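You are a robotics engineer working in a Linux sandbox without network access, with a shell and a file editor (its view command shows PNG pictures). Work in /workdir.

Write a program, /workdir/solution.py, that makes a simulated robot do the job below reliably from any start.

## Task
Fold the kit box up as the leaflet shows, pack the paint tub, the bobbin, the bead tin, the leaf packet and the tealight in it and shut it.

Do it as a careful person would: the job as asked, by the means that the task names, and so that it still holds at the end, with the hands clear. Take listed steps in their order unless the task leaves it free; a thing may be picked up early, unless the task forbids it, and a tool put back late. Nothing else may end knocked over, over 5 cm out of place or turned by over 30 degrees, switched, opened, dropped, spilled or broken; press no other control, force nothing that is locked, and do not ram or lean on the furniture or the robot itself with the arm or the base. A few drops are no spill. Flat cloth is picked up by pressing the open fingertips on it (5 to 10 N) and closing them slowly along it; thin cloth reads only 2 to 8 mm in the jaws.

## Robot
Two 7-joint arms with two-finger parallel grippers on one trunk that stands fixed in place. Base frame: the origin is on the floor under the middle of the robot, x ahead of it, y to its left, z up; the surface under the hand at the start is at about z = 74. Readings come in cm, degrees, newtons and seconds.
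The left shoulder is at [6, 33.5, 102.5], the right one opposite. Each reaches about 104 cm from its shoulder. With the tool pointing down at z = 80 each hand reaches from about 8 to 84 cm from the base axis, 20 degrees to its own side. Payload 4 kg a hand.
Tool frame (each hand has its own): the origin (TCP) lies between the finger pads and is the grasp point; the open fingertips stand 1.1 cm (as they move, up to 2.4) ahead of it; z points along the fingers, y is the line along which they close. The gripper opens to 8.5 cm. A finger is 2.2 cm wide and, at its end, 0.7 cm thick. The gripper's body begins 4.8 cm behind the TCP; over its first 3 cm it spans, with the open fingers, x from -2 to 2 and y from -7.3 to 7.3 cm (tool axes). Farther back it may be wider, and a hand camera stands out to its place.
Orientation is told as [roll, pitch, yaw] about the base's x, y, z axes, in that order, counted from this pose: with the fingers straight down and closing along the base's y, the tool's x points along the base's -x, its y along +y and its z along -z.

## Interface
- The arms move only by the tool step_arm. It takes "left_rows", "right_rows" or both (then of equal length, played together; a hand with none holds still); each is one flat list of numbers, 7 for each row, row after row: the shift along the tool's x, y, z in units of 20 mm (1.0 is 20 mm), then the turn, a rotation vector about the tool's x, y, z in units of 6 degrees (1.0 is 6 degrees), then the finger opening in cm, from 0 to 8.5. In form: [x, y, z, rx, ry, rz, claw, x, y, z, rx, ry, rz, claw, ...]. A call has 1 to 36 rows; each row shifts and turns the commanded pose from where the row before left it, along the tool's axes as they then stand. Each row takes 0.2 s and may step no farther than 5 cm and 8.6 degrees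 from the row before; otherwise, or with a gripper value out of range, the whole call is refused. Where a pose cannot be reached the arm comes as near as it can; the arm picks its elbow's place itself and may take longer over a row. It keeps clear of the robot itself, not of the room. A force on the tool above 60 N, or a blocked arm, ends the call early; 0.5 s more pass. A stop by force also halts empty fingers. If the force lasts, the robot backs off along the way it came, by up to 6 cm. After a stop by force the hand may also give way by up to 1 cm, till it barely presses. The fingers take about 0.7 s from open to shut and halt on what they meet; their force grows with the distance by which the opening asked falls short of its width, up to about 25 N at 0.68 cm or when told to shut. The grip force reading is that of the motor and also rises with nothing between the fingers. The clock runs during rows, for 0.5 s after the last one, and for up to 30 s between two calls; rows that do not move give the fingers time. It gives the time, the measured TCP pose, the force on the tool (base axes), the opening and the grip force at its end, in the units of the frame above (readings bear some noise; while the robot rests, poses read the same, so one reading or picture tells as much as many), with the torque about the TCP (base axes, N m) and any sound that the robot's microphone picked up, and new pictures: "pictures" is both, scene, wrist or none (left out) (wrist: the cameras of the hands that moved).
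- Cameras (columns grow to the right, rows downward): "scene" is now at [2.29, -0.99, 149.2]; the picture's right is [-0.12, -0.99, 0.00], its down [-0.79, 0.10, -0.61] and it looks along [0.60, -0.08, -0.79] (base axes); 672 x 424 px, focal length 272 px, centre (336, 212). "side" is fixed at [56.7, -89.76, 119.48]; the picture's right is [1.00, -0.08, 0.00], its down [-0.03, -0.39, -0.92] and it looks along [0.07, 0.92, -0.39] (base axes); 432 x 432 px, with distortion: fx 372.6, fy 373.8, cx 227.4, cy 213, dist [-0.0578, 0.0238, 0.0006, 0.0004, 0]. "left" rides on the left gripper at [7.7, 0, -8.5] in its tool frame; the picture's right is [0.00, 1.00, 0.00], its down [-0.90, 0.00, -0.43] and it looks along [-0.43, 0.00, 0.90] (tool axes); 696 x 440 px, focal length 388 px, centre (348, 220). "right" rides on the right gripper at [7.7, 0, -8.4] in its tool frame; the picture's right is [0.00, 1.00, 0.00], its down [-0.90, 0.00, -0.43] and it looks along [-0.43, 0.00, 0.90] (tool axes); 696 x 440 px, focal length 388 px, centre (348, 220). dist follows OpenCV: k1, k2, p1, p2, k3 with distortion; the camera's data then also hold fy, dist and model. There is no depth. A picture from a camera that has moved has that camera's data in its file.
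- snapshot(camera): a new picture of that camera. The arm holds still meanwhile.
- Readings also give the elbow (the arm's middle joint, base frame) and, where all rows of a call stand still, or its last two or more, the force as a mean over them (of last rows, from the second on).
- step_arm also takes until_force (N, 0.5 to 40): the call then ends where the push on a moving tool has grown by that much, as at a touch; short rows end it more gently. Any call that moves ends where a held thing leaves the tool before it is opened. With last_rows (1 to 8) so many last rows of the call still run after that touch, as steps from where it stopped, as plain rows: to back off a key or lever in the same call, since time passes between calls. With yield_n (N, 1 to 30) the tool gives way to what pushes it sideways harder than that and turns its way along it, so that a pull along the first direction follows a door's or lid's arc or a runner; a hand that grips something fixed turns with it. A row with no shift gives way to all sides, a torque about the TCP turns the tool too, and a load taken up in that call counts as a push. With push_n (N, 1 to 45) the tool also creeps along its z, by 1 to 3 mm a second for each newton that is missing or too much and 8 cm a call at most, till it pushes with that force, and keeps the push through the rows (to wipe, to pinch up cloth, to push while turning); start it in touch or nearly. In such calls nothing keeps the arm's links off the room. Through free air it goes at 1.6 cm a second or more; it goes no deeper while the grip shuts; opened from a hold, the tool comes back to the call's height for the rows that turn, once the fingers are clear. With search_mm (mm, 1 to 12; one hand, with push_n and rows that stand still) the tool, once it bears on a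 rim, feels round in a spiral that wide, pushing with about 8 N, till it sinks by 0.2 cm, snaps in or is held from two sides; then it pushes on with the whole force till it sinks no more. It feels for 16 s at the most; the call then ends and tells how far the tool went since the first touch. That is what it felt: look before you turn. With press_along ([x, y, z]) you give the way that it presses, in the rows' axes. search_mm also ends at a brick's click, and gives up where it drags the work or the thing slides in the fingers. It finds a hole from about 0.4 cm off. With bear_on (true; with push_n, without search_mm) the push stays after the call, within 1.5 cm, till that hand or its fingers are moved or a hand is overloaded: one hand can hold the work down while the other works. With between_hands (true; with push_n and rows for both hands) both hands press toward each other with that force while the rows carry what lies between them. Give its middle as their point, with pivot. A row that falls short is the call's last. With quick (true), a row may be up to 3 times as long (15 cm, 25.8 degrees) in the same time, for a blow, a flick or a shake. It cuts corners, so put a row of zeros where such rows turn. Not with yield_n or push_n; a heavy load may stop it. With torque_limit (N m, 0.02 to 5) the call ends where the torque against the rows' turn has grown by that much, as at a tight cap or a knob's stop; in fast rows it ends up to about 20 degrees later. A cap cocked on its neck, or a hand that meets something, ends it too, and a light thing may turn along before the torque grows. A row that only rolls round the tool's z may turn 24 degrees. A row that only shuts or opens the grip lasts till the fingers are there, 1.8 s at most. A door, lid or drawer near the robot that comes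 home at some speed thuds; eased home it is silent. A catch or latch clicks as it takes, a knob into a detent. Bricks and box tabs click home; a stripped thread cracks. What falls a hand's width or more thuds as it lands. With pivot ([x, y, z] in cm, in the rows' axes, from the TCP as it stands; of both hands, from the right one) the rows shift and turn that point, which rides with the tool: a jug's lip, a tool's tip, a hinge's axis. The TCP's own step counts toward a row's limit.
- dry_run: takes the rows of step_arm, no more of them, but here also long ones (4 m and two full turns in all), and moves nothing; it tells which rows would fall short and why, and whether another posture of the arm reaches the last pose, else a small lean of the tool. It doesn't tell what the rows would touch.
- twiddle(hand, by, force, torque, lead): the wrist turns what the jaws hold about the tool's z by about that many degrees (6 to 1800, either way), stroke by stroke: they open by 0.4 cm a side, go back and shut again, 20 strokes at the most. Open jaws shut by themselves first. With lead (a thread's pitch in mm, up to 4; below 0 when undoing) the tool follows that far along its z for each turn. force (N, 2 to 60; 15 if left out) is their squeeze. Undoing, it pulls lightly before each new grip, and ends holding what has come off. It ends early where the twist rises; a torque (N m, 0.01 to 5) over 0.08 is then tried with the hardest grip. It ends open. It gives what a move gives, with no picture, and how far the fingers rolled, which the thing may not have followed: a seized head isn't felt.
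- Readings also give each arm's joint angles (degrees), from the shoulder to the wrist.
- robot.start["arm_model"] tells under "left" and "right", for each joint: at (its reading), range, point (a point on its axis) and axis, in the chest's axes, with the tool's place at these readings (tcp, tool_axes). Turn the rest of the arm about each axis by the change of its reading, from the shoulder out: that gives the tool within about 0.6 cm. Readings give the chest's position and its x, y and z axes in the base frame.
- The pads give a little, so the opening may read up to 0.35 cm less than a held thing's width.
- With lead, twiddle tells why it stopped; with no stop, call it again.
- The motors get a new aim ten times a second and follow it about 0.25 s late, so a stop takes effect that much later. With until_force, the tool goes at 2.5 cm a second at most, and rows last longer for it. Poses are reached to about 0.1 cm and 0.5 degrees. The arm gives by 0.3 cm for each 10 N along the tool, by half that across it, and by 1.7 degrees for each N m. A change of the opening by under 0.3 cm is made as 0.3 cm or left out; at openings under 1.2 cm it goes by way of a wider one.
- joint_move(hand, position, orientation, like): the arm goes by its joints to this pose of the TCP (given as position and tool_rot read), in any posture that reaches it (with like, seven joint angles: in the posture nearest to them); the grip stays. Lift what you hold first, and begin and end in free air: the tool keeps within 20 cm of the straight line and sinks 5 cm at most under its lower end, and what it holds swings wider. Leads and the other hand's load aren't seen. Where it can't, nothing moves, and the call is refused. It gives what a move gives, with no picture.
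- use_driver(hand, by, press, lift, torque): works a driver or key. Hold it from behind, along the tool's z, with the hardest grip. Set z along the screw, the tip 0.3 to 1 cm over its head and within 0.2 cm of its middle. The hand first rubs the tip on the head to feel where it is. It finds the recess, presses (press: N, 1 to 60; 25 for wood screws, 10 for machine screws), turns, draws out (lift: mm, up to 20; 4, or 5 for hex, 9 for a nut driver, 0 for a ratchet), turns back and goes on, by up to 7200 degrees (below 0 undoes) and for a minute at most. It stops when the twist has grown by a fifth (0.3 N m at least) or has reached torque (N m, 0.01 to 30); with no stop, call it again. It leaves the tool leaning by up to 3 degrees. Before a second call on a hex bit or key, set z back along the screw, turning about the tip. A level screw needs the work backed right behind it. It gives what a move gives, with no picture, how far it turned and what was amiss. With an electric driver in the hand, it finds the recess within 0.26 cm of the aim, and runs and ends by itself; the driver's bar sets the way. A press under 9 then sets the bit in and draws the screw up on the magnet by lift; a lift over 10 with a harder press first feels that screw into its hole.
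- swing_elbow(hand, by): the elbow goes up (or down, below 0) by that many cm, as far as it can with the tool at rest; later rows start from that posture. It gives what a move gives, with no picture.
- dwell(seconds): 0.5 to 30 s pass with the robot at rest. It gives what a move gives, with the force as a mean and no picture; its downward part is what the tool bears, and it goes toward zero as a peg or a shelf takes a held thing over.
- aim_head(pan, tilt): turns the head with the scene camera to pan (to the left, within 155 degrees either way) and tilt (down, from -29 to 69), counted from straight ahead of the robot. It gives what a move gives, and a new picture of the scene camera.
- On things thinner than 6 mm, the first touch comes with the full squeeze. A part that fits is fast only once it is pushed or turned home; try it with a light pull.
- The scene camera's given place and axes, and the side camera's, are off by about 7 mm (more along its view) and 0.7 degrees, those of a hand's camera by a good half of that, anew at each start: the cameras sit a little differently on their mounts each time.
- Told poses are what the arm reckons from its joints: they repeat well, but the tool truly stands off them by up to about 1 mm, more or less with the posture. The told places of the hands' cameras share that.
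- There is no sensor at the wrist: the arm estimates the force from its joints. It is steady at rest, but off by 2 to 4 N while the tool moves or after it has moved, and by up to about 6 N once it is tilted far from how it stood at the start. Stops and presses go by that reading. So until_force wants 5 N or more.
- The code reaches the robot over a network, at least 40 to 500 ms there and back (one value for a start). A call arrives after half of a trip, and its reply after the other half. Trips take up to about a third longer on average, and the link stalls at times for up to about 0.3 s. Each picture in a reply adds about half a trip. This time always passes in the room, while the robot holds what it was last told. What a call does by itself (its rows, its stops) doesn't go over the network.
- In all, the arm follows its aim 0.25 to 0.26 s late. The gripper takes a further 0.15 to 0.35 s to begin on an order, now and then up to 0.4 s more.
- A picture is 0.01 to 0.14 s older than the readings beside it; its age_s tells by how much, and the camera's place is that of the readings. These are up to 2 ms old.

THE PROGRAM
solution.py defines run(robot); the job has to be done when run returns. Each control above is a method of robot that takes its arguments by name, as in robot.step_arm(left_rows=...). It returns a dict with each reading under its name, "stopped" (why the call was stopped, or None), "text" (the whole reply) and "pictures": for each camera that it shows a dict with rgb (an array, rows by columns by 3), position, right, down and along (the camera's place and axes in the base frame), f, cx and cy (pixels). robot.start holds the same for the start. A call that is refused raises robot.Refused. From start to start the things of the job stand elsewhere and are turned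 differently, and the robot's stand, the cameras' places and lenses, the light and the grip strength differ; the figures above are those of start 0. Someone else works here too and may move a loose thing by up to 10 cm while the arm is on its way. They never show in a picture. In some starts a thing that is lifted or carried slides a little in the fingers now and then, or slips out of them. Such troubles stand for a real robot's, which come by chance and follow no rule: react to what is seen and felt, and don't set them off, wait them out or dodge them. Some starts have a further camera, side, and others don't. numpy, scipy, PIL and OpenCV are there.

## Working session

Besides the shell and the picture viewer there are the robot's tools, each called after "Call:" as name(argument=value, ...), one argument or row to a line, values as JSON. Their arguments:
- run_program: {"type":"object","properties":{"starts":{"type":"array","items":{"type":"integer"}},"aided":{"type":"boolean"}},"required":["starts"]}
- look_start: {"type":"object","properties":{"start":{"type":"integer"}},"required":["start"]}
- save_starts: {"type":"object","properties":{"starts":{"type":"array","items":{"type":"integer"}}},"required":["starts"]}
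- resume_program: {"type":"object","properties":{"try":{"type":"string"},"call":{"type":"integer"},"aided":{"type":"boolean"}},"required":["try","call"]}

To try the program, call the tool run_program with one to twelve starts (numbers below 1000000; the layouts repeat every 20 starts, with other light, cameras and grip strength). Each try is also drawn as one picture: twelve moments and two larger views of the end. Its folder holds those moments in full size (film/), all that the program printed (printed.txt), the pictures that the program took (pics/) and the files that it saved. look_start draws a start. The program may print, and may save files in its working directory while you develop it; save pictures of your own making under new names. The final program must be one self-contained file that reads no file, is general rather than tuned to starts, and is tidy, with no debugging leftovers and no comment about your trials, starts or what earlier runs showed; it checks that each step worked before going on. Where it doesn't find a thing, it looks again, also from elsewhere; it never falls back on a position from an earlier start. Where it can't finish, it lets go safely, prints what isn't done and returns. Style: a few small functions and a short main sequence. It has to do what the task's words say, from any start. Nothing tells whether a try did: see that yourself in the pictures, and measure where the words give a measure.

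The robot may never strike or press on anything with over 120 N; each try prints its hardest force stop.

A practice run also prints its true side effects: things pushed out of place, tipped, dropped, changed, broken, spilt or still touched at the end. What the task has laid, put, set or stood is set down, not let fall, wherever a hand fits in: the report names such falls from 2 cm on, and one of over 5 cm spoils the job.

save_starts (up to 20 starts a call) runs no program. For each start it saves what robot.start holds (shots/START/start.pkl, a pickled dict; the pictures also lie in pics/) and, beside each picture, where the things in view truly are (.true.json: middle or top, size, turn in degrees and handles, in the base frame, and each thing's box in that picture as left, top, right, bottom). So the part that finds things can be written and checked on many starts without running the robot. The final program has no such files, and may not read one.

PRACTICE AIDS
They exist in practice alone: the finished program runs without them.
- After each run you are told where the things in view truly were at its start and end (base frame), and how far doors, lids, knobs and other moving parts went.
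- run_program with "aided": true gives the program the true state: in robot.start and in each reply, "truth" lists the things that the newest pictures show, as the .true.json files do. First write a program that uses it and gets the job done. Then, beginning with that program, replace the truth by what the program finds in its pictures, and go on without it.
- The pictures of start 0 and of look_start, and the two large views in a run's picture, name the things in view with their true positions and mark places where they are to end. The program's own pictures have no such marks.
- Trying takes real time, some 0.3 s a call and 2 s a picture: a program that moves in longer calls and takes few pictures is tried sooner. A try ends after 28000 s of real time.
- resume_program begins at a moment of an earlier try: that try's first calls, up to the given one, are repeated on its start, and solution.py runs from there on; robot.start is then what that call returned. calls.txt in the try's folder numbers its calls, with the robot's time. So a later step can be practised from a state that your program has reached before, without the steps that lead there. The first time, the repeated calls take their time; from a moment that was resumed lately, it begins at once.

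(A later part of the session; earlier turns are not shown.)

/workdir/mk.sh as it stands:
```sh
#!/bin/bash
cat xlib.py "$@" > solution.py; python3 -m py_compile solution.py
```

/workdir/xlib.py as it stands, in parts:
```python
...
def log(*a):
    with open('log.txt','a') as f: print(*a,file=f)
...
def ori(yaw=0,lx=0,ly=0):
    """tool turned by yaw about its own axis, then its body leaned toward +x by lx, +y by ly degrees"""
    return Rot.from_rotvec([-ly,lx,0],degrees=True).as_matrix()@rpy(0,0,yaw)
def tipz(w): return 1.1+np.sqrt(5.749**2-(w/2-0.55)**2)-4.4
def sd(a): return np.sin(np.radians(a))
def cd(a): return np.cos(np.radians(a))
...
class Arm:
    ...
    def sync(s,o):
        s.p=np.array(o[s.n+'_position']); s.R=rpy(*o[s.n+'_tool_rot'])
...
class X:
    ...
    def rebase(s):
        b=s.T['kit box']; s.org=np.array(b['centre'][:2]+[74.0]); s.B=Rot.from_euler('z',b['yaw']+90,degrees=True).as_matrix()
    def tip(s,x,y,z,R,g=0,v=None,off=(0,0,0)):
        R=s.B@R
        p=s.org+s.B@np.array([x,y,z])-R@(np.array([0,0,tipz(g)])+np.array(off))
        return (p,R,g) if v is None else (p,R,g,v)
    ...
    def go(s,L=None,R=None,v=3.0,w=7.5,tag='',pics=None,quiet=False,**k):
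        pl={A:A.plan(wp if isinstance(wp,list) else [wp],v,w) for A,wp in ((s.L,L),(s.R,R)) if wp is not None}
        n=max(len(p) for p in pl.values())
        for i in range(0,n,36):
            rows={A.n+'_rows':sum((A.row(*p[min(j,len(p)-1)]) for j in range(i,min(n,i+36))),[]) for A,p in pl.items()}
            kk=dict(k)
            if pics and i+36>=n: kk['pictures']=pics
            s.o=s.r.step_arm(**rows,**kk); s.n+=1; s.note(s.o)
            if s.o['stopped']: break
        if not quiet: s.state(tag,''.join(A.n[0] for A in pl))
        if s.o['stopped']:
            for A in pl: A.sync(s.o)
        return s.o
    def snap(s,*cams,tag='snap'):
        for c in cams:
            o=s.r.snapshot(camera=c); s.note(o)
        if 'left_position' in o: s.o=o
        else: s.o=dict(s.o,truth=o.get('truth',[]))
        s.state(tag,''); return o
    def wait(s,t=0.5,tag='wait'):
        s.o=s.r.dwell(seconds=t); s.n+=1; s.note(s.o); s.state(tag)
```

```bash
cd /workdir; cat > e5.py <<'EOF'
def run(robot):
    x=X(robot); T=x.tip
    HL=ori(0,0,25)
    g=4; R=ori(0,0,-7); off=(0,-g/2,0)
    P=lambda y,z,v=None:T(0,y,z,R,g,v,off)
    x.go(L=T(0,4,3,HL),R=P(-15.5,3),tag='above')
    x.go(L=T(0,4,-0.8,HL),R=P(-15.2,0.0),v=0.5,tag='hold')
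    x.go(R=[P(-9.65-4.3*cd(a),4.6*sd(a)) for a in range(0,55,5)],v=0.3,tag='lift')
    R2=ori(0,0,-30)
    Q=lambda y,z,v=None:T(0,y,z,R2,0,v,(0,0.7,0))
    x.go(R=[P(-15,4),P(-17,5),Q(-17,5),Q(-17,5),Q(-15.5,0.8)],v=1.5,tag='regrip')
    def C(a):
        if a<60: return Q(-9.65-4.85*cd(a)+1.3*cd(60),max(0.7,0.125+4.85*sd(a)-1.3*sd(60)))
        return Q(-9.65-3.55*cd(a),0.125+3.55*sd(a))
    b=20
    for a in (60,75,90,105,120,130,140):
        x.go(R=[C(t) for t in range(b,a+1,5)],v=0.5,tag=f'push{a}')
        b=max(20,a-55)
        x.go(R=[C(t) for t in range(a,b-1,-5)],v=0.5,tag='release')
        if a in(90,140): x.wait(20,'wait20')
    x.go(R=Q(-13,8))
    x.snap('side','right')
EOF
./mk.sh e5.py
```

```text
(no output)
```

Call:
run_program(
  starts=[9],
  aided=true,
)

```text
start 9: the program ran to its end; ended at 107 s after 23 calls; force stops 0; side effects: kit box is still touched; picture: runs/007_start9/film.png
truly, at the start (base frame, cm): kit box middle [52.5, -18.0, 74.1], turned -90.0 degrees; paint tub middle [61.0, 16.0, 76.4], turned -90.0 degrees; kit box inside top [52.7, -18.0, 74.3], turned -90.0 degrees; bobbin middle [61.0, 6.0, 76.1], turned -90.0 degrees; bead tin middle [53.5, 11.0, 76.0], turned -90.0 degrees; leaf packet middle [46.0, 16.0, 75.9], turned -90.0 degrees; tealight middle [46.0, 5.5, 76.4], turned -90.0 degrees; kit box right side middle [52.5, -30.1, 74.1], turned to 0.0 degrees (shut 90.0, open 0.0); kit box right front ear middle [42.8, -30.1, 74.1], turned to -0.0 degrees (shut 90.0, open 0.0); goods work board middle [53.5, 11.0, 74.4], turned -90.0 degrees; kit box front wall middle [42.9, -18.0, 74.1], turned to -0.0 degrees (shut 90.0, open 0.0); kit box wall top middle [40.1, -18.0, 74.1], turned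 to -0.0 degrees (shut 90.0, open 0.0); kit box inner wall middle [37.4, -18.0, 74.1], turned to -0.0 degrees (shut 90.0, open 0.0); kit box right back ear middle [62.1, -30.1, 74.1], turned to 0.0 degrees (shut 90.0, open 0.0); kit box back wall middle [62.2, -18.0, 74.1], turned to -0.0 degrees (shut 90.0, open 0.0); kit box left side middle [52.5, -5.9, 74.1], turned to 0.0 degrees (shut 90.0, open 0.0)
truly, at the end (base frame, cm): kit box middle [52.7, -18.1, 74.1], turned -90.0 degrees; paint tub middle [61.0, 16.0, 76.4], turned -90.0 degrees; kit box inside top [52.9, -18.1, 74.3], turned -90.0 degrees; bobbin middle [61.0, 6.0, 76.1], turned -90.0 degrees; bead tin middle [53.5, 11.0, 76.0], turned -90.0 degrees; leaf packet middle [46.0, 16.0, 75.9], turned -90.0 degrees; tealight middle [46.0, 5.5, 76.4], turned -90.0 degrees; kit box left side middle [52.7, -5.9, 74.2], turned to 0.0 degrees (shut 90.0, open 0.0); kit box right side middle [52.7, -28.4, 76.5], turned to 73.5 degrees (shut 90.0, open 0.0); kit box front wall middle [43.1, -18.1, 74.2], turned to 0.0 degrees (shut 90.0, open 0.0); kit box back wall middle [62.4, -18.0, 74.1], turned to 0.0 degrees (shut 90.0, open 0.0); kit box left back ear middle [62.3, -5.9, 74.2], turned to 0.0 degrees (shut 90.0, open 0.0); kit box left front ear middle [43.0, -6.0, 74.2], turned to 0.0 degrees (shut 90.0, open 0.0); kit box right front ear middle [43.0, -28.5, 76.5], turned to -1.1 degrees (shut 90.0, open 0.0); kit box right back ear middle [62.3, -28.4, 76.5], turned to -1.2 degrees (shut 90.0, open 0.0); kit box wall top middle [40.3, -18.1, 74.2], turned to -0.0 degrees (shut 90.0, open 0.0)
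truly, parts that move: kit box right side turns from 90 (shut) to 0 (open) degrees: 0 at the start, 0 to 135.8 on the way, 73.5 at the end; kit box right front ear turns from 90 (shut) to 0 (open) degrees: -0 at the start, -2.1 to -0 on the way, -1.1 at the end; kit box front wall turns from 90 (shut) to 0 (open) degrees: -0 at the start, -0 to -0 on the way, 0 at the end; kit box wall top turns from 90 (shut) to 0 (open) degrees: -0 at the start, -0 to -0 on the way, -0 at the end; kit box inner wall turns from 90 (shut) to 0 (open) degrees: -0 at the start, -0 to -0 on the way, -0 at the end; kit box right back ear turns from 90 (shut) to 0 (open) degrees: 0 at the start, -2.1 to 0 on the way, -1.2 at the end; kit box back wall turns from 90 (shut) to 0 (open) degrees: -0 at the start, -0 to -0 on the way, 0 at the end; kit box left side turns from 90 (shut) to 0 (open) degrees: 0 at the start, 0 to 0 on the way, 0 at the end
```

```bash
cd /workdir; cat $(ls -d runs/* | tail -1)/log.txt
```

```text
[above] #1 L(0.02,3.96,2.97) F(-0.2,-0.4,-0.4) R(-0.05,-13.48,3.22) F(0.7,0.3,0.2) g4.0 |  box(0.0,0.0,0.1) y0  
[hold] #2 L(0.02,3.91,0.14) e(0.0,-0.1,0.9) F(-2.6,4.2,13.2) R(-0.03,-13.16,0.28) F(-1.2,-0.4,1.3) g4.0 |  box(0.1,0.0,0.1) y0  
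[lift] #3 R(0.02,-10.88,3.85) e(0.0,-0.4,0.1) F(0.7,-6.7,0.5) g4.12 | RS=47 box(0.1,0.0,0.1) y0  
[regrip] #4 R(-0.02,-16.05,0.44) F(0.2,-0.8,-0.3) | RS=20 box(0.1,0.0,0.1) y0  
[push60] #5 R(0.07,-12.33,2.98) e(0.1,-0.3,0.1) F(1.0,-5.3,0.6) | RS=66 box(0.2,0.1,0.1) y0  
[release] #6 R(-0.01,-14.16,0.40) F(0.7,-0.1,-0.1) | RS=31 box(0.2,0.0,0.1) y0  
[push75] #7 R(0.01,-11.25,3.24) F(1.0,-4.8,-1.9) | RS=79 box(0.2,0.0,0.1) y0  
[release] #8 R(0.02,-14.11,0.40) F(0.3,1.2,-0.4) | RS=39 box(0.2,0.0,0.1) y0  
[push90] #9 R(0.02,-10.34,3.42) F(1.6,-4.3,-2.0) | RS=91 box(0.2,0.0,0.1) y0  
[release] #10 R(-0.04,-13.59,1.51) F(0.1,-1.1,-0.7) | RS=45 box(0.2,0.0,0.1) y0  
[wait20] #11 L(0.16,3.90,0.12) e(0.1,-0.1,0.9) F(-1.0,3.4,13.5) R(-0.04,-13.59,1.52) F(-0.2,-0.7,-0.5) | RS=45 box(0.2,0.0,0.1) y0  
[push105] #12 R(-0.01,-9.39,3.30) F(1.1,-4.7,-0.1) | RS=104 box(0.2,0.0,0.1) y0  
[release] #13 R(-0.01,-12.72,2.41) F(0.7,-2.0,-0.6) | RS=59 box(0.2,0.0,0.1) y0  
[push120] #14 R(0.01,-8.61,3.03) F(-0.7,-4.3,1.4) | RS=117 box(0.2,0.0,0.1) y0  
[release] #15 R(0.00,-11.75,3.03) F(1.9,-0.6,-0.7) | RS=73 box(0.2,0.0,0.1) y0  
[push130] #16 R(0.00,-8.02,2.67) F(-0.6,-3.0,1.2) | RS=128 box(0.2,0.0,0.1) y0  
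[release] #17 R(0.01,-11.20,3.27) F(0.0,-0.3,-0.2) | RS=80 box(0.2,0.0,0.1) y0  
[push140] #18 R(0.02,-7.64,2.35) e(0.0,-0.1,0.3) F(-1.6,-5.2,4.5) | RS=136 RFE=-2 RBE=-2 box(0.2,0.0,0.1) y0  
[release] #19 R(0.04,-10.62,3.35) F(1.5,-1.5,-1.0) | RS=88 RFE=-1 RBE=-1 box(0.2,0.0,0.1) y0  
[wait20] #20 L(0.19,3.85,0.13) e(0.2,-0.1,0.9) F(-0.5,3.0,13.2) R(0.01,-10.60,3.37) F(1.6,-1.2,-0.9) | RS=89 RFE=-1 RBE=-1 box(0.2,0.0,0.1) y0  
[] #21 R(-0.03,-13.62,7.79) F(1.3,-0.6,0.1) | RS=74 RFE=-1 RBE=-1 box(0.2,0.0,0.1) y0  
[snap] #21 | RS=74 RFE=-1 RBE=-1 box(0.2,-0.1,0.1) y0  
```

```bash
cd /workdir; cat > e6.py <<'EOF'
def run(robot):
    x=X(robot,[52.7,-18.05,74]); T=x.tip
    R2=ori(0,0,-30)
    Q=lambda y,z,v=None:T(0,y,z,R2,0,v,(0,0.7,0))
    def C(a): return Q(-9.65-3.55*cd(a),0.125+3.55*sd(a))
    x.go(R=[Q(-13,4),C(60)])
    for a,t in ((130,0),(130,30),(150,0),(165,0),(180,0),(180,10)):
        x.go(R=[C(t) for t in range(60,a+1,5)],v=0.5,tag=f'push{a}')
        if t: x.wait(t,f'wait{t}')
        x.go(R=[C(t) for t in range(a,59,-5)],v=0.5,tag='release')
    x.wait(30)
    x.go(R=Q(-13,8))
    x.snap('side','right')
EOF
./mk.sh e6.py
```

```text
(no output)
```

Call:
resume_program(
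  try="007_start9",
  call=21,
  aided=true,
)

```text
start 9: the program ran to its end; ended at 241 s after 19 calls; force stops 0; side effects: kit box is still touched; picture: runs/008_start9/film.png
truly, at the start (base frame, cm): kit box middle [52.5, -18.0, 74.1], turned -90.0 degrees; paint tub middle [61.0, 16.0, 76.4], turned -90.0 degrees; kit box inside top [52.7, -18.0, 74.3], turned -90.0 degrees; bobbin middle [61.0, 6.0, 76.1], turned -90.0 degrees; bead tin middle [53.5, 11.0, 76.0], turned -90.0 degrees; leaf packet middle [46.0, 16.0, 75.9], turned -90.0 degrees; tealight middle [46.0, 5.5, 76.4], turned -90.0 degrees; kit box right side middle [52.5, -30.1, 74.1], turned to 0.0 degrees (shut 90.0, open 0.0); kit box right front ear middle [42.8, -30.1, 74.1], turned to -0.0 degrees (shut 90.0, open 0.0); goods work board middle [53.5, 11.0, 74.4], turned -90.0 degrees; kit box front wall middle [42.9, -18.0, 74.1], turned to -0.0 degrees (shut 90.0, open 0.0); kit box wall top middle [40.1, -18.0, 74.1], turned to -0.0 degrees (shut 90.0, open 0.0); kit box inner wall middle [37.4, -18.0, 74.1], turned to -0.0 degrees (shut 90.0, open 0.0); kit box right back ear middle [62.1, -30.1, 74.1], turned to 0.0 degrees (shut 90.0, open 0.0); kit box back wall middle [62.2, -18.0, 74.1], turned to -0.0 degrees (shut 90.0, open 0.0); kit box left side middle [52.5, -5.9, 74.1], turned to 0.0 degrees (shut 90.0, open 0.0)
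truly, at the end (base frame, cm): kit box middle [52.8, -18.0, 74.1], turned -90.0 degrees; paint tub middle [61.0, 16.0, 76.4], turned -90.0 degrees; kit box inside top [53.0, -18.0, 74.3], turned -90.0 degrees; bobbin middle [61.0, 6.0, 76.1], turned -90.0 degrees; bead tin middle [53.5, 11.0, 76.0], turned -90.0 degrees; leaf packet middle [46.0, 16.0, 75.9], turned -90.0 degrees; tealight middle [46.0, 5.5, 76.4], turned -90.0 degrees; kit box left side middle [52.7, -5.9, 74.2], turned to 0.0 degrees (shut 90.0, open 0.0); kit box right side middle [52.8, -27.4, 76.6], turned to 96.4 degrees (shut 90.0, open 0.0); kit box front wall middle [43.2, -18.1, 74.1], turned to -0.0 degrees (shut 90.0, open 0.0); kit box back wall middle [62.4, -18.0, 74.2], turned to 0.0 degrees (shut 90.0, open 0.0); kit box right front ear middle [44.0, -29.5, 76.8], turned to -45.1 degrees (shut 90.0, open 0.0); kit box right back ear middle [61.6, -29.3, 76.8], turned to -45.2 degrees (shut 90.0, open 0.0); kit box left back ear middle [62.3, -5.9, 74.2], turned to 0.0 degrees (shut 90.0, open 0.0); kit box left front ear middle [43.0, -6.0, 74.2], turned to -0.0 degrees (shut 90.0, open 0.0); kit box wall top middle [40.4, -18.1, 74.2], turned to -0.0 degrees (shut 90.0, open 0.0)
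truly, parts that move: kit box right side turns from 90 (shut) to 0 (open) degrees: 0 at the start, 0 to 161.2 on the way, 96.4 at the end; kit box right front ear turns from 90 (shut) to 0 (open) degrees: -0 at the start, -78.9 to -0 on the way, -45.1 at the end; kit box front wall turns from 90 (shut) to 0 (open) degrees: -0 at the start, -0 to -0 on the way, -0 at the end; kit box wall top turns from 90 (shut) to 0 (open) degrees: -0 at the start, -0 to -0 on the way, -0 at the end; kit box inner wall turns from 90 (shut) to 0 (open) degrees: -0 at the start, -0 to -0 on the way, -0 at the end; kit box right back ear turns from 90 (shut) to 0 (open) degrees: 0 at the start, -78.9 to 0 on the way, -45.2 at the end; kit box back wall turns from 90 (shut) to 0 (open) degrees: -0 at the start, -0 to -0 on the way, 0 at the end; kit box left side turns from 90 (shut) to 0 (open) degrees: 0 at the start, 0 to 0 on the way, 0 at the end
```

```bash
cd /workdir; cat $(ls -d runs/* | tail -1)/log.txt
```

```text
[] #1 R(-0.03,-12.05,2.77) F(1.8,-0.8,-0.6) | RS=74 RBE=-1 RFE=-1 box(0.0,-0.1,0.1) y0  
[push130] #2 R(-0.00,-7.95,2.50) F(1.2,-2.4,1.5) | RS=130 RBE=-1 RFE=-1 box(0.0,-0.1,0.1) y0  
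[release] #3 R(0.02,-12.03,2.74) F(1.3,0.0,-0.2) | RS=74 RBE=-1 RFE=-1 box(0.0,-0.1,0.1) y0  
[push130] #4 R(0.00,-7.98,2.52) F(0.6,-1.9,2.3) | RS=130 RBE=-1 RFE=-1 box(0.0,-0.1,0.1) y0  
[wait30] #5 L(0.01,3.86,0.11) F(-0.1,2.6,13.1) R(0.02,-7.99,2.51) F(0.9,-1.6,2.5) | RS=130 RBE=-1 RFE=-1 box(0.0,-0.1,0.1) y0  
[release] #6 R(0.04,-12.01,2.80) F(0.9,0.4,-0.5) | RS=75 RBE=-1 RFE=-1 box(0.0,-0.1,0.1) y0  
[push150] #7 R(0.03,-7.47,2.04) e(0.0,-0.3,0.5) F(-2.4,-7.8,11.6) | RS=141 RBE=-12 RFE=-12 box(0.0,-0.1,0.1) y0  
[release] #8 R(0.04,-12.04,2.82) F(1.6,-0.4,-1.1) | RS=80 RBE=-5 RFE=-5 box(0.0,-0.1,0.1) y0  
[push165] #9 R(0.02,-7.26,1.73) e(0.0,-0.4,1.0) F(-5.4,-10.5,23.1) | RS=148 RBE=-29 RFE=-29 box(0.0,-0.1,0.1) y0  
[release] #10 R(0.01,-12.03,2.80) F(0.5,0.7,-0.5) | RS=85 RFE=-22 RBE=-22 box(0.0,-0.1,0.1) y0  
[push180] #11 R(0.02,-6.95,1.17) e(0.0,-0.3,1.4) F(-6.6,-8.1,30.9) | RS=161 RFE=-78 RBE=-78 box(0.1,-0.1,0.1) y0  
[release] #12 R(0.03,-12.03,2.77) F(0.6,0.1,-1.9) | RS=91 RFE=-39 RBE=-39 box(0.1,-0.1,0.1) y0  
[push180] #13 R(0.03,-6.93,1.16) e(0.0,-0.2,1.4) F(-5.7,-8.1,30.8) | RS=161 RFE=-79 RBE=-79 box(0.1,-0.1,0.1) y0  
[wait10] #14 L(0.04,3.89,0.12) F(0.4,2.5,12.5) R(0.07,-6.89,1.16) e(0.1,-0.2,1.4) F(-4.4,-7.4,30.3) | RS=161 RFE=-79 RBE=-79 box(0.1,0.1,0.1) y0  
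[release] #15 R(-0.01,-11.98,2.79) F(0.8,1.3,0.2) | RS=96 RFE=-45 RBE=-45 box(0.1,0.1,0.1) y0  
[wait] #16 L(0.05,3.86,0.11) F(0.1,2.5,13.1) R(-0.00,-11.97,2.80) F(0.6,1.4,0.1) | RS=96 RFE=-45 RBE=-45 box(0.1,0.1,0.1) y0  
[] #17 R(0.01,-13.61,7.59) F(1.1,0.3,-2.3) | RS=96 RFE=-45 RBE=-45 box(0.1,0.1,0.1) y0  
[snap] #17 | RS=96 RFE=-45 RBE=-45 box(0.1,0.1,0.1) y0  
```

```bash
cd /workdir
cat > prim.py <<'EOF'
def lean(yaw,n,a): return ori(yaw,a*n[0],a*n[1])
def arm(x,h): return x.L if h=='L' else x.R
def up(x,h,z=14):
    A=arm(x,h); p=A.p.copy(); t=p+A.R@[0,0,tipz(A.g)]; p[2]+=max(0,74+z-t[2]); return (p,A.R,A.g)
def spin(x,h,yaw):
    """turn about the vertical to the given unwrapped yaw"""
    A=arm(x,h); y0=getattr(A,'yaw',0); n=int(abs(yaw-y0)//60)+1
    if yaw==y0: return []
    t=A.p+A.R@[0,0,tipz(A.g)]; A.yaw=yaw; out=[]
    for i in range(1,n+1):
        R=A.R@Rot.from_euler('z',-(yaw-y0)*i/n,degrees=True).as_matrix()
        out.append((A.p,R,A.g))
    return out
def turn(x,h,yaw):
    w=spin(x,h,yaw)
    if w: x.go(**{h:w},w=22,quiet=True)
def hold(x,h,px,py,R):
    x.go(**{h:[up(x,h,9),x.tip(px,py,9,R),x.tip(px,py,1,R),x.tip(px,py,-0.8,R,0,0.4)]},tag='hold')
def lift(x,h,yaw,H,n,Lp,upto=50,g=4,tilt=7,bite=0.55):
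    H=np.array(H,float); n=np.array(n,float); R=lean(yaw,n,tilt); off=(0,np.sign(R[:2,1]@n)*g/2,0)
    P=lambda r,z,v=None:x.tip(*(H+n*r),z,R,g,v,off)
    x.go(**{h:[up(x,h,9),P(Lp+0.8,9),P(Lp+0.8,1),P(Lp+0.7,0,0.4)]},tag='edge')
    x.go(**{h:[P((Lp-bite)*cd(a),(Lp-0.25)*sd(a)) for a in range(0,upto+1,5)]},v=0.3,tag='lift')
    x.go(**{h:[P(Lp*cd(upto)+1,Lp*sd(upto)),P(Lp+1.5,Lp*sd(upto))]},v=1,tag='let go')
def fold(x,h,yaw,H,n,Lp,upto,tilt=30,back=1.3):
    H=np.array(H,float); n=np.array(n,float); R=lean(yaw,n,tilt); off=(0,-np.sign(R[:2,1]@n)*0.7,0)
    Q=lambda r,z,v=None:x.tip(*(H+n*r),z,R,0,v,off); k=90-tilt
    def C(a):
        if a<k: return Q(Lp*cd(a)-back*cd(k),max(0.7,0.125+Lp*sd(a)-back*sd(k)))
        return Q((Lp-back)*cd(a),0.125+(Lp-back)*sd(a))
    x.go(**{h:[Q(Lp+2,5),Q(Lp+2,5),Q(Lp+1,0.8)]},v=1.5,quiet=True)
    x.go(**{h:[C(a) for a in np.linspace(20,upto,23)]},v=0.5,tag='fold')
    x.go(**{h:[C(a) for a in np.linspace(upto,70,7)]+[Q(Lp*0.7+1,Lp+2)]},v=1,tag='release')
def ear(x,h,yaw,s,e,side=72,upto=140,r=4.2,hh=1.3):
    a=np.array([0,s*cd(side),sd(side)]); m=np.array([0,-s*sd(side),cd(side)]); H=np.array([e*6.85,s*9.65,0.125]); ex=np.array([e,0,0])
    R=ori(yaw,0,s*(90-side))
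    def C(f,d=0,v=None):
        nn=np.array(ex*sd(f)-m*cd(f)); w=0.125+1.1*abs(nn@R[:,0])+0.8*abs(nn@R[:,1])
        return x.tip(*(H+a*(hh+d)+r*(ex*cd(f)+m*sd(f))+nn*w),R,0,v)
    x.go(**{h:[up(x,h,8),C(-20,6),C(-20,0.5)]},quiet=True)
    x.go(**{h:[C(f) for f in np.linspace(-5,upto,16)]},v=1,tag='ear')
    x.go(**{h:[C(f) for f in np.linspace(upto,70,6)]+[C(65,6)]},v=2,tag='release')
EOF
cat > e7.py <<'EOF'
def run(robot):
    x=X(robot); T=x.tip
    x.go(L=T(0,8,12,ori(0,0,25)),R=T(0,-18,12,ori()),quiet=True,pics='both')
    hold(x,'L',0,4,ori(0,0,25)); x.rebase()
    lift(x,'R',0,(0,-9.65),(0,-1),4.85); fold(x,'R',0,(0,-9.65),(0,-1),4.85,132)
    x.go(L=[up(x,'L',9),T(0,14,9,ori(0,0,7))],quiet=True)
    hold(x,'R',0,-3.5,ori(0,0,-25)); x.rebase()
    lift(x,'L',0,(0,9.65),(0,1),4.85); fold(x,'L',0,(0,9.65),(0,1),4.85,132)
    x.rebase()
    ear(x,'L',0,1,-1); ear(x,'L',0,1,1)
    x.go(R=[up(x,'R',9),T(0,-14,9,ori(0,0,-18))],quiet=True)
    hold(x,'L',0,3.5,ori(0,0,25)); x.rebase()
    ear(x,'R',0,-1,-1); ear(x,'R',0,-1,1)
    x.go(R=up(x,'R',20),L=up(x,'L',20),pics='both'); x.snap('side')
EOF
./mk.sh prim.py e7.py
```

```text
(no output)
```

Call:
run_program(
  starts=[9],
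  aided=true,
)

```text
start 9: the program ran to its end; ended at 106 s after 32 calls; force stops 0; side effects: none; picture: runs/009_start9/film.png
truly, at the start (base frame, cm): kit box middle [52.5, -18.0, 74.1], turned -90.0 degrees; paint tub middle [61.0, 16.0, 76.4], turned -90.0 degrees; kit box inside top [52.7, -18.0, 74.3], turned -90.0 degrees; bobbin middle [61.0, 6.0, 76.1], turned -90.0 degrees; bead tin middle [53.5, 11.0, 76.0], turned -90.0 degrees; leaf packet middle [46.0, 16.0, 75.9], turned -90.0 degrees; tealight middle [46.0, 5.5, 76.4], turned -90.0 degrees; kit box right side middle [52.5, -30.1, 74.1], turned to 0.0 degrees (shut 90.0, open 0.0); kit box right front ear middle [42.8, -30.1, 74.1], turned to -0.0 degrees (shut 90.0, open 0.0); goods work board middle [53.5, 11.0, 74.4], turned -90.0 degrees; kit box front wall middle [42.9, -18.0, 74.1], turned to -0.0 degrees (shut 90.0, open 0.0); kit box wall top middle [40.1, -18.0, 74.1], turned to -0.0 degrees (shut 90.0, open 0.0); kit box inner wall middle [37.4, -18.0, 74.1], turned to -0.0 degrees (shut 90.0, open 0.0); kit box right back ear middle [62.1, -30.1, 74.1], turned to 0.0 degrees (shut 90.0, open 0.0); kit box back wall middle [62.2, -18.0, 74.1], turned to -0.0 degrees (shut 90.0, open 0.0); kit box left side middle [52.5, -5.9, 74.1], turned to 0.0 degrees (shut 90.0, open 0.0)
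truly, at the end (base frame, cm): kit box middle [52.7, -18.1, 74.2], turned -90.0 degrees; paint tub middle [61.0, 16.0, 76.4], turned -90.0 degrees; kit box inside top [52.9, -18.1, 74.3], turned -90.0 degrees; bobbin middle [61.0, 6.0, 76.1], turned -90.0 degrees; bead tin middle [53.5, 11.0, 76.0], turned -90.0 degrees; leaf packet middle [46.0, 16.0, 75.9], turned -90.0 degrees; tealight middle [46.0, 5.5, 76.4], turned -90.0 degrees; kit box right back ear middle [60.4, -26.5, 77.5], turned to 71.1 degrees (shut 90.0, open 0.0); kit box right side middle [52.7, -28.8, 76.3], turned to 62.6 degrees (shut 90.0, open 0.0); kit box left side middle [52.7, -5.9, 74.2], turned to 0.0 degrees (shut 90.0, open 0.0); kit box right lid wing middle [71.8, -29.1, 74.2], turned to 0.0 degrees (shut 90.0, open 0.0); kit box right front ear middle [44.9, -26.4, 77.6], turned to 70.2 degrees (shut 90.0, open 0.0); kit box back wall middle [62.4, -18.1, 74.1], turned to -0.0 degrees (shut 90.0, open 0.0); kit box front wall middle [43.1, -18.1, 74.2], turned to 0.0 degrees (shut 90.0, open 0.0); kit box left back ear middle [62.3, -6.0, 74.2], turned to 0.0 degrees (shut 90.0, open 0.0); kit box left front ear middle [43.0, -6.0, 74.2], turned to 0.0 degrees (shut 90.0, open 0.0)
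truly, parts that move: kit box right side turns from 90 (shut) to 0 (open) degrees: 0 at the start, 0 to 127.8 on the way, 62.6 at the end; kit box right front ear turns from 90 (shut) to 0 (open) degrees: -0 at the start, -0 to 137.2 on the way, 70.2 at the end; kit box front wall turns from 90 (shut) to 0 (open) degrees: -0 at the start, -0 to -0 on the way, 0 at the end; kit box wall top turns from 90 (shut) to 0 (open) degrees: -0 at the start, -0 to -0 on the way, -0 at the end; kit box inner wall turns from 90 (shut) to 0 (open) degrees: -0 at the start, -0 to -0 on the way, -0 at the end; kit box right back ear turns from 90 (shut) to 0 (open) degrees: 0 at the start, 0 to 138.1 on the way, 71.1 at the end; kit box back wall turns from 90 (shut) to 0 (open) degrees: -0 at the start, -0 to -0 on the way, -0 at the end; kit box left side turns from 90 (shut) to 0 (open) degrees: 0 at the start, 0 to 0 on the way, 0 at the end
```

```bash
cd /workdir; cat $(ls -d runs/* | tail -1)/log.txt; ls $(ls -d runs/* | tail -1)/pics
```

```text
[hold] #2 L(0.05,4.03,0.13) e(0.0,0.0,0.9) F(-4.0,3.3,15.4) |  box(0.1,-0.1,0.1) y0  
[edge] #3 R(-0.05,-13.16,0.28) F(0.8,-1.5,1.1) g4.0 |  box(0.0,0.0,0.1) y0  
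[lift] #4 R(0.01,-10.87,3.84) e(0.0,-0.4,0.1) F(3.2,-6.9,2.1) g4.12 | RS=46 box(0.0,0.0,0.1) y0  
[let go] #5 R(0.01,-14.02,3.91) F(1.8,-0.3,-0.2) g4.0 | RS=19 box(0.0,0.0,0.1) y0  
[fold] #7 R(0.04,-7.97,2.63) F(0.8,-3.2,2.8) | RS=128 box(0.1,0.1,0.1) y0  
[release] #8 R(-0.01,-14.69,6.55) F(0.0,0.0,-0.3) | RS=65 box(0.1,0.1,0.1) y0  
[hold] #10 R(0.01,-3.40,0.31) e(0.0,0.1,1.1) F(-4.6,-2.3,22.5) | RS=65 box(0.0,0.1,0.1) y0  
[edge] #11 L(-0.03,13.21,0.23) F(0.1,-2.2,0.7) g4.0 | RS=65 box(0.0,0.0,0.1) y0  
[lift] #12 L(-0.02,10.36,3.81) F(-0.6,-0.2,-0.6) g4.0 | RS=65 box(0.0,0.0,0.1) y0  
[let go] #13 L(0.01,14.03,4.07) F(-0.8,-2.7,-0.2) g4.0 | RS=65 box(0.0,0.0,0.1) y0  
[fold] #15 L(-0.05,7.89,2.42) F(0.5,0.2,-0.2) | RS=65 box(0.1,0.0,0.1) y0  
[release] #16 L(0.00,14.69,6.63) F(-0.2,-0.6,-0.7) | RS=65 box(0.1,0.0,0.1) y0  
[ear] #18 L(-4.56,6.39,2.60) F(-0.8,-1.0,0.0) | RS=65 box(0.0,0.0,0.1) y0  
[release] #19 L(-10.05,8.87,8.18) F(0.2,-0.8,-0.4) | RS=65 box(0.0,0.0,0.1) y0  
[ear] #21 L(4.53,6.49,2.65) F(0.9,-0.6,-0.2) | RS=65 box(0.0,0.1,0.1) y0  
[release] #22 L(9.87,8.95,8.09) F(0.2,-0.1,-1.2) | RS=65 box(0.0,0.1,0.1) y0  
[hold] #24 L(0.05,3.43,0.13) e(0.0,-0.1,0.9) F(-2.1,2.6,12.8) | RS=65 box(0.0,-0.1,0.1) y0  
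[ear] #26 R(-4.58,-6.40,2.59) F(0.0,-0.1,-1.1) | RFE=137 RS=66 box(0.1,0.0,0.1) y0  
[release] #27 R(-9.96,-8.87,8.14) F(1.6,-0.8,-1.1) | RFE=70 RS=63 box(0.1,0.0,0.1) y0  
[ear] #29 R(4.59,-6.40,2.60) F(2.8,-0.6,-0.3) | RBE=138 RS=65 RFE=70 box(0.1,0.0,0.1) y0  
[release] #30 R(9.97,-8.91,8.14) F(-0.2,-0.2,-0.6) | RBE=71 RS=63 box(0.1,0.0,0.1) y0  
[] #31 L(-0.02,3.59,20.01) F(-2.1,-2.1,-1.3) R(9.94,-8.92,20.02) F(0.5,-0.9,-1.3) | RBE=71 RS=63 RFE=70 box(0.0,0.0,0.2) y0  
[snap] #31 | RBE=71 RS=63 RFE=70 box(0.0,0.0,0.2) y0  
000_left.json
000_left.png
000_right.json
000_right.png
000_scene.json
000_scene.png
000_side.json
000_side.png
001_left.json
001_left.png
001_right.json
001_right.png
001_scene.json
001_scene.png
045_left.json
045_left.png
045_right.json
045_right.png
045_scene.json
045_scene.png
046_side.json
046_side.png
```

```bash
cd /workdir; python3 - <<'EOF'
s=open('prim.py').read()
s=s.replace("""    x.go(**{h:[up(x,h,9),P(Lp+0.8,9),P(Lp+0.8,1),P(Lp+0.7,0,0.4)]},tag='edge')
    x.go(**{h:[P((Lp-bite)*cd(a),(Lp-0.25)*sd(a)) for a in range(0,upto+1,5)]},v=0.3,tag='lift')
""","""    x.go(**{h:[up(x,h,9),P(Lp+0.8,9),P(Lp+0.8,0.6)]},quiet=True)
    x.go(**{h:P(Lp+0.8,-0.8)},v=0.15,until_force=5,tag='table')
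    z0=arm(x,h).p[2]-P(0,0)[0][2]; log('z0',round(z0,2))
    x.go(**{h:[P(Lp+0.1,z0-0.05)]+[P((Lp-bite)*cd(a),z0-0.05+(Lp-0.25)*sd(a)) for a in range(0,upto+1,5)]},v=0.3,tag='lift')
""")
s=s.replace("for a in np.linspace(20,upto,23)]}","for a in np.linspace(20,upto,23)]+[C(upto)]*3}")
open('prim.py','w').write(s)
s=open('e7.py').read().replace('4.85,132','4.85,142')
open('e7.py','w').write(s)
EOF
./mk.sh prim.py e7.py
```

```text
(no output)
```

Call:
run_program(
  starts=[9],
  aided=true,
)

```text
start 9: the program ran to its end; ended at 110 s after 34 calls; force stops 0; side effects: none; picture: runs/010_start9/film.png
truly, at the start (base frame, cm): kit box middle [52.5, -18.0, 74.1], turned -90.0 degrees; paint tub middle [61.0, 16.0, 76.4], turned -90.0 degrees; kit box inside top [52.7, -18.0, 74.3], turned -90.0 degrees; bobbin middle [61.0, 6.0, 76.1], turned -90.0 degrees; bead tin middle [53.5, 11.0, 76.0], turned -90.0 degrees; leaf packet middle [46.0, 16.0, 75.9], turned -90.0 degrees; tealight middle [46.0, 5.5, 76.4], turned -90.0 degrees; kit box right side middle [52.5, -30.1, 74.1], turned to 0.0 degrees (shut 90.0, open 0.0); kit box right front ear middle [42.8, -30.1, 74.1], turned to -0.0 degrees (shut 90.0, open 0.0); goods work board middle [53.5, 11.0, 74.4], turned -90.0 degrees; kit box front wall middle [42.9, -18.0, 74.1], turned to -0.0 degrees (shut 90.0, open 0.0); kit box wall top middle [40.1, -18.0, 74.1], turned to -0.0 degrees (shut 90.0, open 0.0); kit box inner wall middle [37.4, -18.0, 74.1], turned to -0.0 degrees (shut 90.0, open 0.0); kit box right back ear middle [62.1, -30.1, 74.1], turned to 0.0 degrees (shut 90.0, open 0.0); kit box back wall middle [62.2, -18.0, 74.1], turned to -0.0 degrees (shut 90.0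, open 0.0); kit box left side middle [52.5, -5.9, 74.1], turned to 0.0 degrees (shut 90.0, open 0.0)
truly, at the end (base frame, cm): kit box middle [52.6, -17.7, 74.2], turned -90.0 degrees; paint tub middle [61.0, 16.0, 76.4], turned -90.0 degrees; kit box inside top [52.8, -17.7, 74.3], turned -90.0 degrees; bobbin middle [61.0, 6.0, 76.1], turned -90.0 degrees; bead tin middle [53.5, 11.0, 76.0], turned -90.0 degrees; leaf packet middle [46.0, 16.0, 75.9], turned -90.0 degrees; tealight middle [46.0, 5.5, 76.4], turned -90.0 degrees; kit box right back ear middle [62.1, -29.8, 74.2], turned to 0.0 degrees (shut 90.0, open 0.0); kit box right lid wing middle [71.6, -28.8, 74.2], turned to 0.0 degrees (shut 90.0, open 0.0); kit box back wall middle [62.2, -17.7, 74.2], turned to -0.0 degrees (shut 90.0, open 0.0); kit box left side middle [52.6, -5.6, 74.2], turned to 0.0 degrees (shut 90.0, open 0.0); kit box right side middle [52.6, -29.8, 74.2], turned to 1.1 degrees (shut 90.0, open 0.0); kit box front wall middle [43.0, -17.7, 74.2], turned to 0.0 degrees (shut 90.0, open 0.0); kit box lid middle [71.3, -17.7, 74.1], turned to 0.0 degrees (shut 90.0, open 0.0); kit box left front ear middle [42.9, -5.5, 74.2], turned to 0.0 degrees (shut 90.0, open 0.0); kit box left back ear middle [62.2, -5.6, 74.2], turned to 0.0 degrees (shut 90.0, open 0.0)
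truly, parts that move: kit box right side turns from 90 (shut) to 0 (open) degrees: 0 at the start, 0 to 1.1 on the way, 1.1 at the end; kit box right front ear turns from 90 (shut) to 0 (open) degrees: -0 at the start, -0 to -0 on the way, 0 at the end; kit box front wall turns from 90 (shut) to 0 (open) degrees: -0 at the start, -0 to -0 on the way, 0 at the end; kit box wall top turns from 90 (shut) to 0 (open) degrees: -0 at the start, -0 to -0 on the way, -0 at the end; kit box inner wall turns from 90 (shut) to 0 (open) degrees: -0 at the start, -0 to -0 on the way, -0 at the end; kit box right back ear turns from 90 (shut) to 0 (open) degrees: 0 at the start, 0 to 0 on the way, 0 at the end; kit box back wall turns from 90 (shut) to 0 (open) degrees: -0 at the start, -0 to -0 on the way, -0 at the end; kit box left side turns from 90 (shut) to 0 (open) degrees: 0 at the start, 0 to 0.1 on the way, 0 at the end
```

```bash
cd /workdir; cat $(ls -d runs/* | tail -1)/log.txt | sed 's/stopped in row.*//'; cat > last.sh <<'EOF'
#!/bin/bash
# montage of the last try's pictures after the start ones: last.sh [dir] [max]
d=${1:-$(ls -d runs/* | tail -1)}
python3 - "$d" "${2:-6}" <<'PY'
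import sys,glob
from PIL import Image
fs=sorted(f for f in glob.glob(sys.argv[1]+'/pics/*.png') if '/000_' not in f)[-int(sys.argv[2]):]
W=Image.new('RGB',(696*2,440*((len(fs)+1)//2)))
for i,f in enumerate(fs): W.paste(Image.open(f),((i%2)*696,(i//2)*440))
W.save('v/a.png'); print([f.split('/')[-1] for f in fs])
PY
EOF
chmod +x last.sh; ./last.sh "" 4
```

```text
[hold] #2 L(0.04,3.95,0.14) e(0.0,-0.0,0.9) F(-2.8,3.2,14.7) |  box(0.1,-0.1,0.1) y0  
[table] #4 R(0.02,-13.25,0.29) e(0.0,0.1,0.8) F(1.9,-0.1,0.4) g4.0 |  box(0.0,0.0,0.1) y0 
z0 0.05
[lift] #5 R(-0.01,-10.50,3.76) F(1.0,-1.2,-0.9) g4.0 | RS=1 box(0.0,0.4,0.1) y0  
[let go] #6 R(-0.10,-14.08,3.90) F(0.6,0.3,-1.6) g4.0 | RS=1 box(0.0,0.4,0.1) y0  
[fold] #8 R(-0.02,-7.51,1.96) F(0.7,-1.2,-0.2) | RS=1 box(0.0,0.4,0.1) y0  
[release] #9 R(0.03,-14.72,6.55) F(0.2,-1.0,-0.7) | RS=1 box(0.0,0.4,0.1) y0  
[hold] #11 R(-0.05,-3.54,0.30) e(-0.1,-0.1,1.1) F(-5.3,-4.0,23.5) | RS=1 box(0.0,0.4,0.1) y0  
[table] #13 L(-0.03,13.27,0.31) e(-0.0,-0.0,0.9) F(1.0,0.0,0.3) g4.0 | RS=1 box(0.0,0.0,0.1) y0  
z0 -0.8
[lift] #14 L(0.02,10.45,3.87) e(0.0,0.0,1.0) F(-1.4,0.2,-0.2) g4.0 | RS=1 box(0.0,0.0,0.1) y0  
[let go] #15 L(-0.03,14.04,4.90) e(-0.0,0.0,0.9) F(-0.2,-1.5,0.4) g4.0 | RS=1 box(0.0,0.0,0.1) y0  
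[fold] #17 L(0.01,7.43,2.89) e(0.0,-0.0,0.9) F(0.1,-0.7,0.9) | RS=1 box(0.0,0.0,0.1) y0  
[release] #18 L(-0.02,14.66,7.45) e(-0.0,0.0,1.0) F(-0.2,-0.5,-0.3) | RS=1 box(0.0,0.0,0.1) y0  
[ear] #20 L(-4.59,6.41,3.52) e(-0.0,-0.0,1.0) F(-1.1,0.1,-0.1) | RS=1 box(0.0,0.0,0.1) y0  
[release] #21 L(-9.97,8.88,8.97) e(-0.0,0.0,0.9) F(0.0,-0.6,-0.2) | RS=1 box(0.0,0.0,0.1) y0  
[ear] #23 L(4.59,6.51,3.52) e(0.0,0.1,1.0) F(0.0,-1.6,-0.2) | RS=1 box(0.1,0.1,0.1) y0  
[release] #24 L(9.99,8.95,9.06) e(0.0,0.1,1.0) F(0.3,-0.5,-0.8) | RS=1 box(0.1,0.1,0.1) y0  
[hold] #26 L(0.02,3.54,0.24) e(0.0,0.1,1.0) F(1.4,-1.0,1.6) | RS=1 box(0.0,0.0,0.1) y0  
[ear] #28 R(-4.61,-6.42,2.57) F(0.7,0.1,-0.4) | RS=1 box(0.0,0.0,0.1) y0  
[release] #29 R(-9.99,-8.94,8.14) F(0.5,0.1,-0.8) | RS=1 box(0.0,0.0,0.1) y0  
[ear] #31 R(4.53,-6.49,2.53) F(1.6,-0.6,-0.2) | RS=1 box(0.0,0.0,0.1) y0  
[release] #32 R(9.98,-8.96,8.11) F(1.5,-0.2,-0.1) | RS=1 box(0.0,0.0,0.1) y0  
[] #33 L(-0.08,3.55,20.95) e(-0.1,0.1,0.9) F(1.3,-0.2,-0.9) R(9.95,-8.98,20.01) F(2.0,-0.5,0.5) | RS=1 box(0.0,0.0,0.2) y0  
[snap] #33 | RS=1 box(0.0,0.0,0.2) y0  
['047_left.png', '047_right.png', '047_scene.png', '048_side.png']
```

View /workdir/v/a.png

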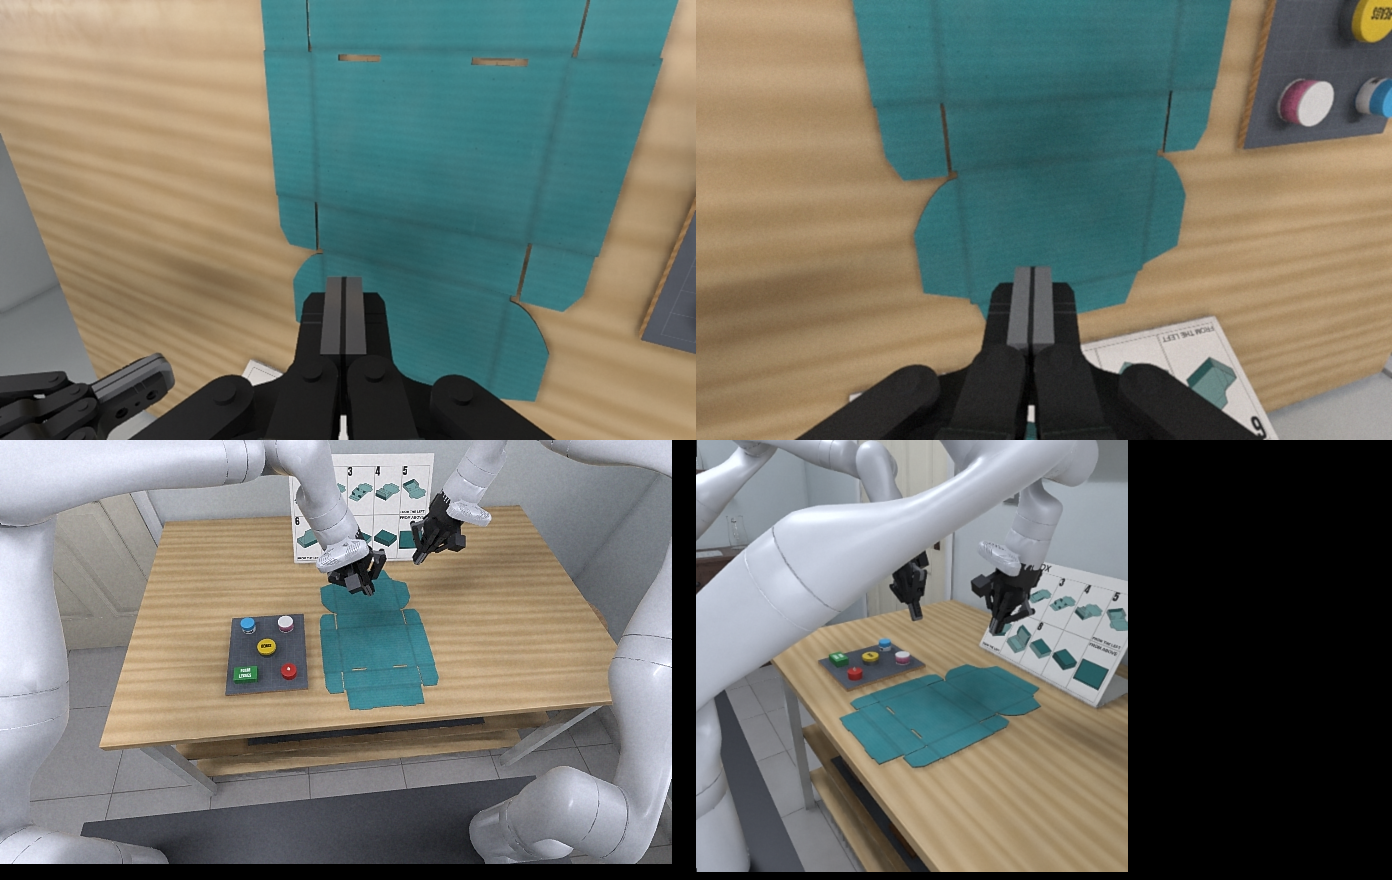

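```bash
cd /workdir
python3 - <<'EOF'
s=open('prim.py').read()
s=s.replace("""    x.go(**{h:[up(x,h,9),P(Lp+0.8,9),P(Lp+0.8,0.6)]},quiet=True)
    x.go(**{h:P(Lp+0.8,-0.8)},v=0.15,until_force=5,tag='table')
    z0=arm(x,h).p[2]-P(0,0)[0][2]; log('z0',round(z0,2))
""","""    o=x.go(**{h:[up(x,h,9),P(Lp+0.8,9),P(Lp+0.8,0.6),P(Lp+0.8,-0.35,0.3)]},tag='table')
    z0=o[arm(x,h).n+'_position'][2]-P(0,0)[0][2]; log('z0',round(z0,2))
""").replace("[P(Lp+0.1,z0-0.05)]","[P(Lp+0.8,z0),P(Lp+0.1,z0-0.05)]")
open('prim.py','w').write(s)
s=open('xlib.py').read().replace("for A in pl: A.sync(s.o)","for A in (s.L,s.R): A.sync(s.o)")
open('xlib.py','w').write(s)
EOF
./mk.sh prim.py e7.py
```

```text
(no output)
```

Call:
run_program(
  starts=[9],
  aided=true,
)

```text
start 9: the program ran to its end; ended at 110 s after 32 calls; force stops 0; side effects: none; picture: runs/011_start9/film.png
truly, at the start (base frame, cm): kit box middle [52.5, -18.0, 74.1], turned -90.0 degrees; paint tub middle [61.0, 16.0, 76.4], turned -90.0 degrees; kit box inside top [52.7, -18.0, 74.3], turned -90.0 degrees; bobbin middle [61.0, 6.0, 76.1], turned -90.0 degrees; bead tin middle [53.5, 11.0, 76.0], turned -90.0 degrees; leaf packet middle [46.0, 16.0, 75.9], turned -90.0 degrees; tealight middle [46.0, 5.5, 76.4], turned -90.0 degrees; kit box right side middle [52.5, -30.1, 74.1], turned to 0.0 degrees (shut 90.0, open 0.0); kit box right front ear middle [42.8, -30.1, 74.1], turned to -0.0 degrees (shut 90.0, open 0.0); goods work board middle [53.5, 11.0, 74.4], turned -90.0 degrees; kit box front wall middle [42.9, -18.0, 74.1], turned to -0.0 degrees (shut 90.0, open 0.0); kit box wall top middle [40.1, -18.0, 74.1], turned to -0.0 degrees (shut 90.0, open 0.0); kit box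 inner wall middle [37.4, -18.0, 74.1], turned to -0.0 degrees (shut 90.0, open 0.0); kit box right back ear middle [62.1, -30.1, 74.1], turned to 0.0 degrees (shut 90.0, open 0.0); kit box back wall middle [62.2, -18.0, 74.1], turned to -0.0 degrees (shut 90.0, open 0.0); kit box left side middle [52.5, -5.9, 74.1], turned to 0.0 degrees (shut 90.0, open 0.0)
truly, at the end (base frame, cm): kit box middle [52.7, -18.1, 74.2], turned -90.0 degrees; paint tub middle [61.0, 16.0, 76.4], turned -90.0 degrees; kit box inside top [52.9, -18.1, 74.3], turned -90.0 degrees; bobbin middle [61.0, 6.0, 76.1], turned -90.0 degrees; bead tin middle [53.5, 11.0, 76.0], turned -90.0 degrees; leaf packet middle [46.0, 16.0, 75.9], turned -90.0 degrees; tealight middle [46.0, 5.5, 76.4], turned -90.0 degrees; kit box right back ear middle [60.4, -26.3, 77.4], turned to 71.4 degrees (shut 90.0, open 0.0); kit box left front ear middle [45.0, -10.0, 77.5], turned to 71.4 degrees (shut 90.0, open 0.0); kit box left back ear middle [60.3, -9.9, 77.4], turned to 74.1 degrees (shut 90.0, open 0.0); kit box left side middle [52.8, -7.5, 76.4], turned to 66.7 degrees (shut 90.0, open 0.0); kit box right side middle [52.7, -28.7, 76.4], turned to 67.3 degrees (shut 90.0, open 0.0); kit box right front ear middle [45.0, -26.1, 77.5], turned to 71.7 degrees (shut 90.0, open 0.0); kit box right lid wing middle [71.8, -29.2, 74.2], turned to 0.0 degrees (shut 90.0, open 0.0); kit box back wall middle [62.4, -18.1, 74.1], turned to -0.0 degrees (shut 90.0, open 0.0); kit box front wall middle [43.1, -18.1, 74.2], turned to 0.0 degrees (shut 90.0, open 0.0)
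truly, parts that move: kit box right side turns from 90 (shut) to 0 (open) degrees: 0 at the start, 0 to 136.1 on the way, 67.3 at the end; kit box right front ear turns from 90 (shut) to 0 (open) degrees: -0 at the start, -3.1 to 139.5 on the way, 71.7 at the end; kit box front wall turns from 90 (shut) to 0 (open) degrees: -0 at the start, -0 to -0 on the way, 0 at the end; kit box wall top turns from 90 (shut) to 0 (open) degrees: -0 at the start, -0 to -0 on the way, -0 at the end; kit box inner wall turns from 90 (shut) to 0 (open) degrees: -0 at the start, -0 to -0 on the way, -0 at the end; kit box right back ear turns from 90 (shut) to 0 (open) degrees: 0 at the start, -3.1 to 138.9 on the way, 71.4 at the end; kit box back wall turns from 90 (shut) to 0 (open) degrees: -0 at the start, -0 to -0 on the way, -0 at the end; kit box left side turns from 90 (shut) to 0 (open) degrees: 0 at the start, 0 to 135.7 on the way, 66.7 at the end
```

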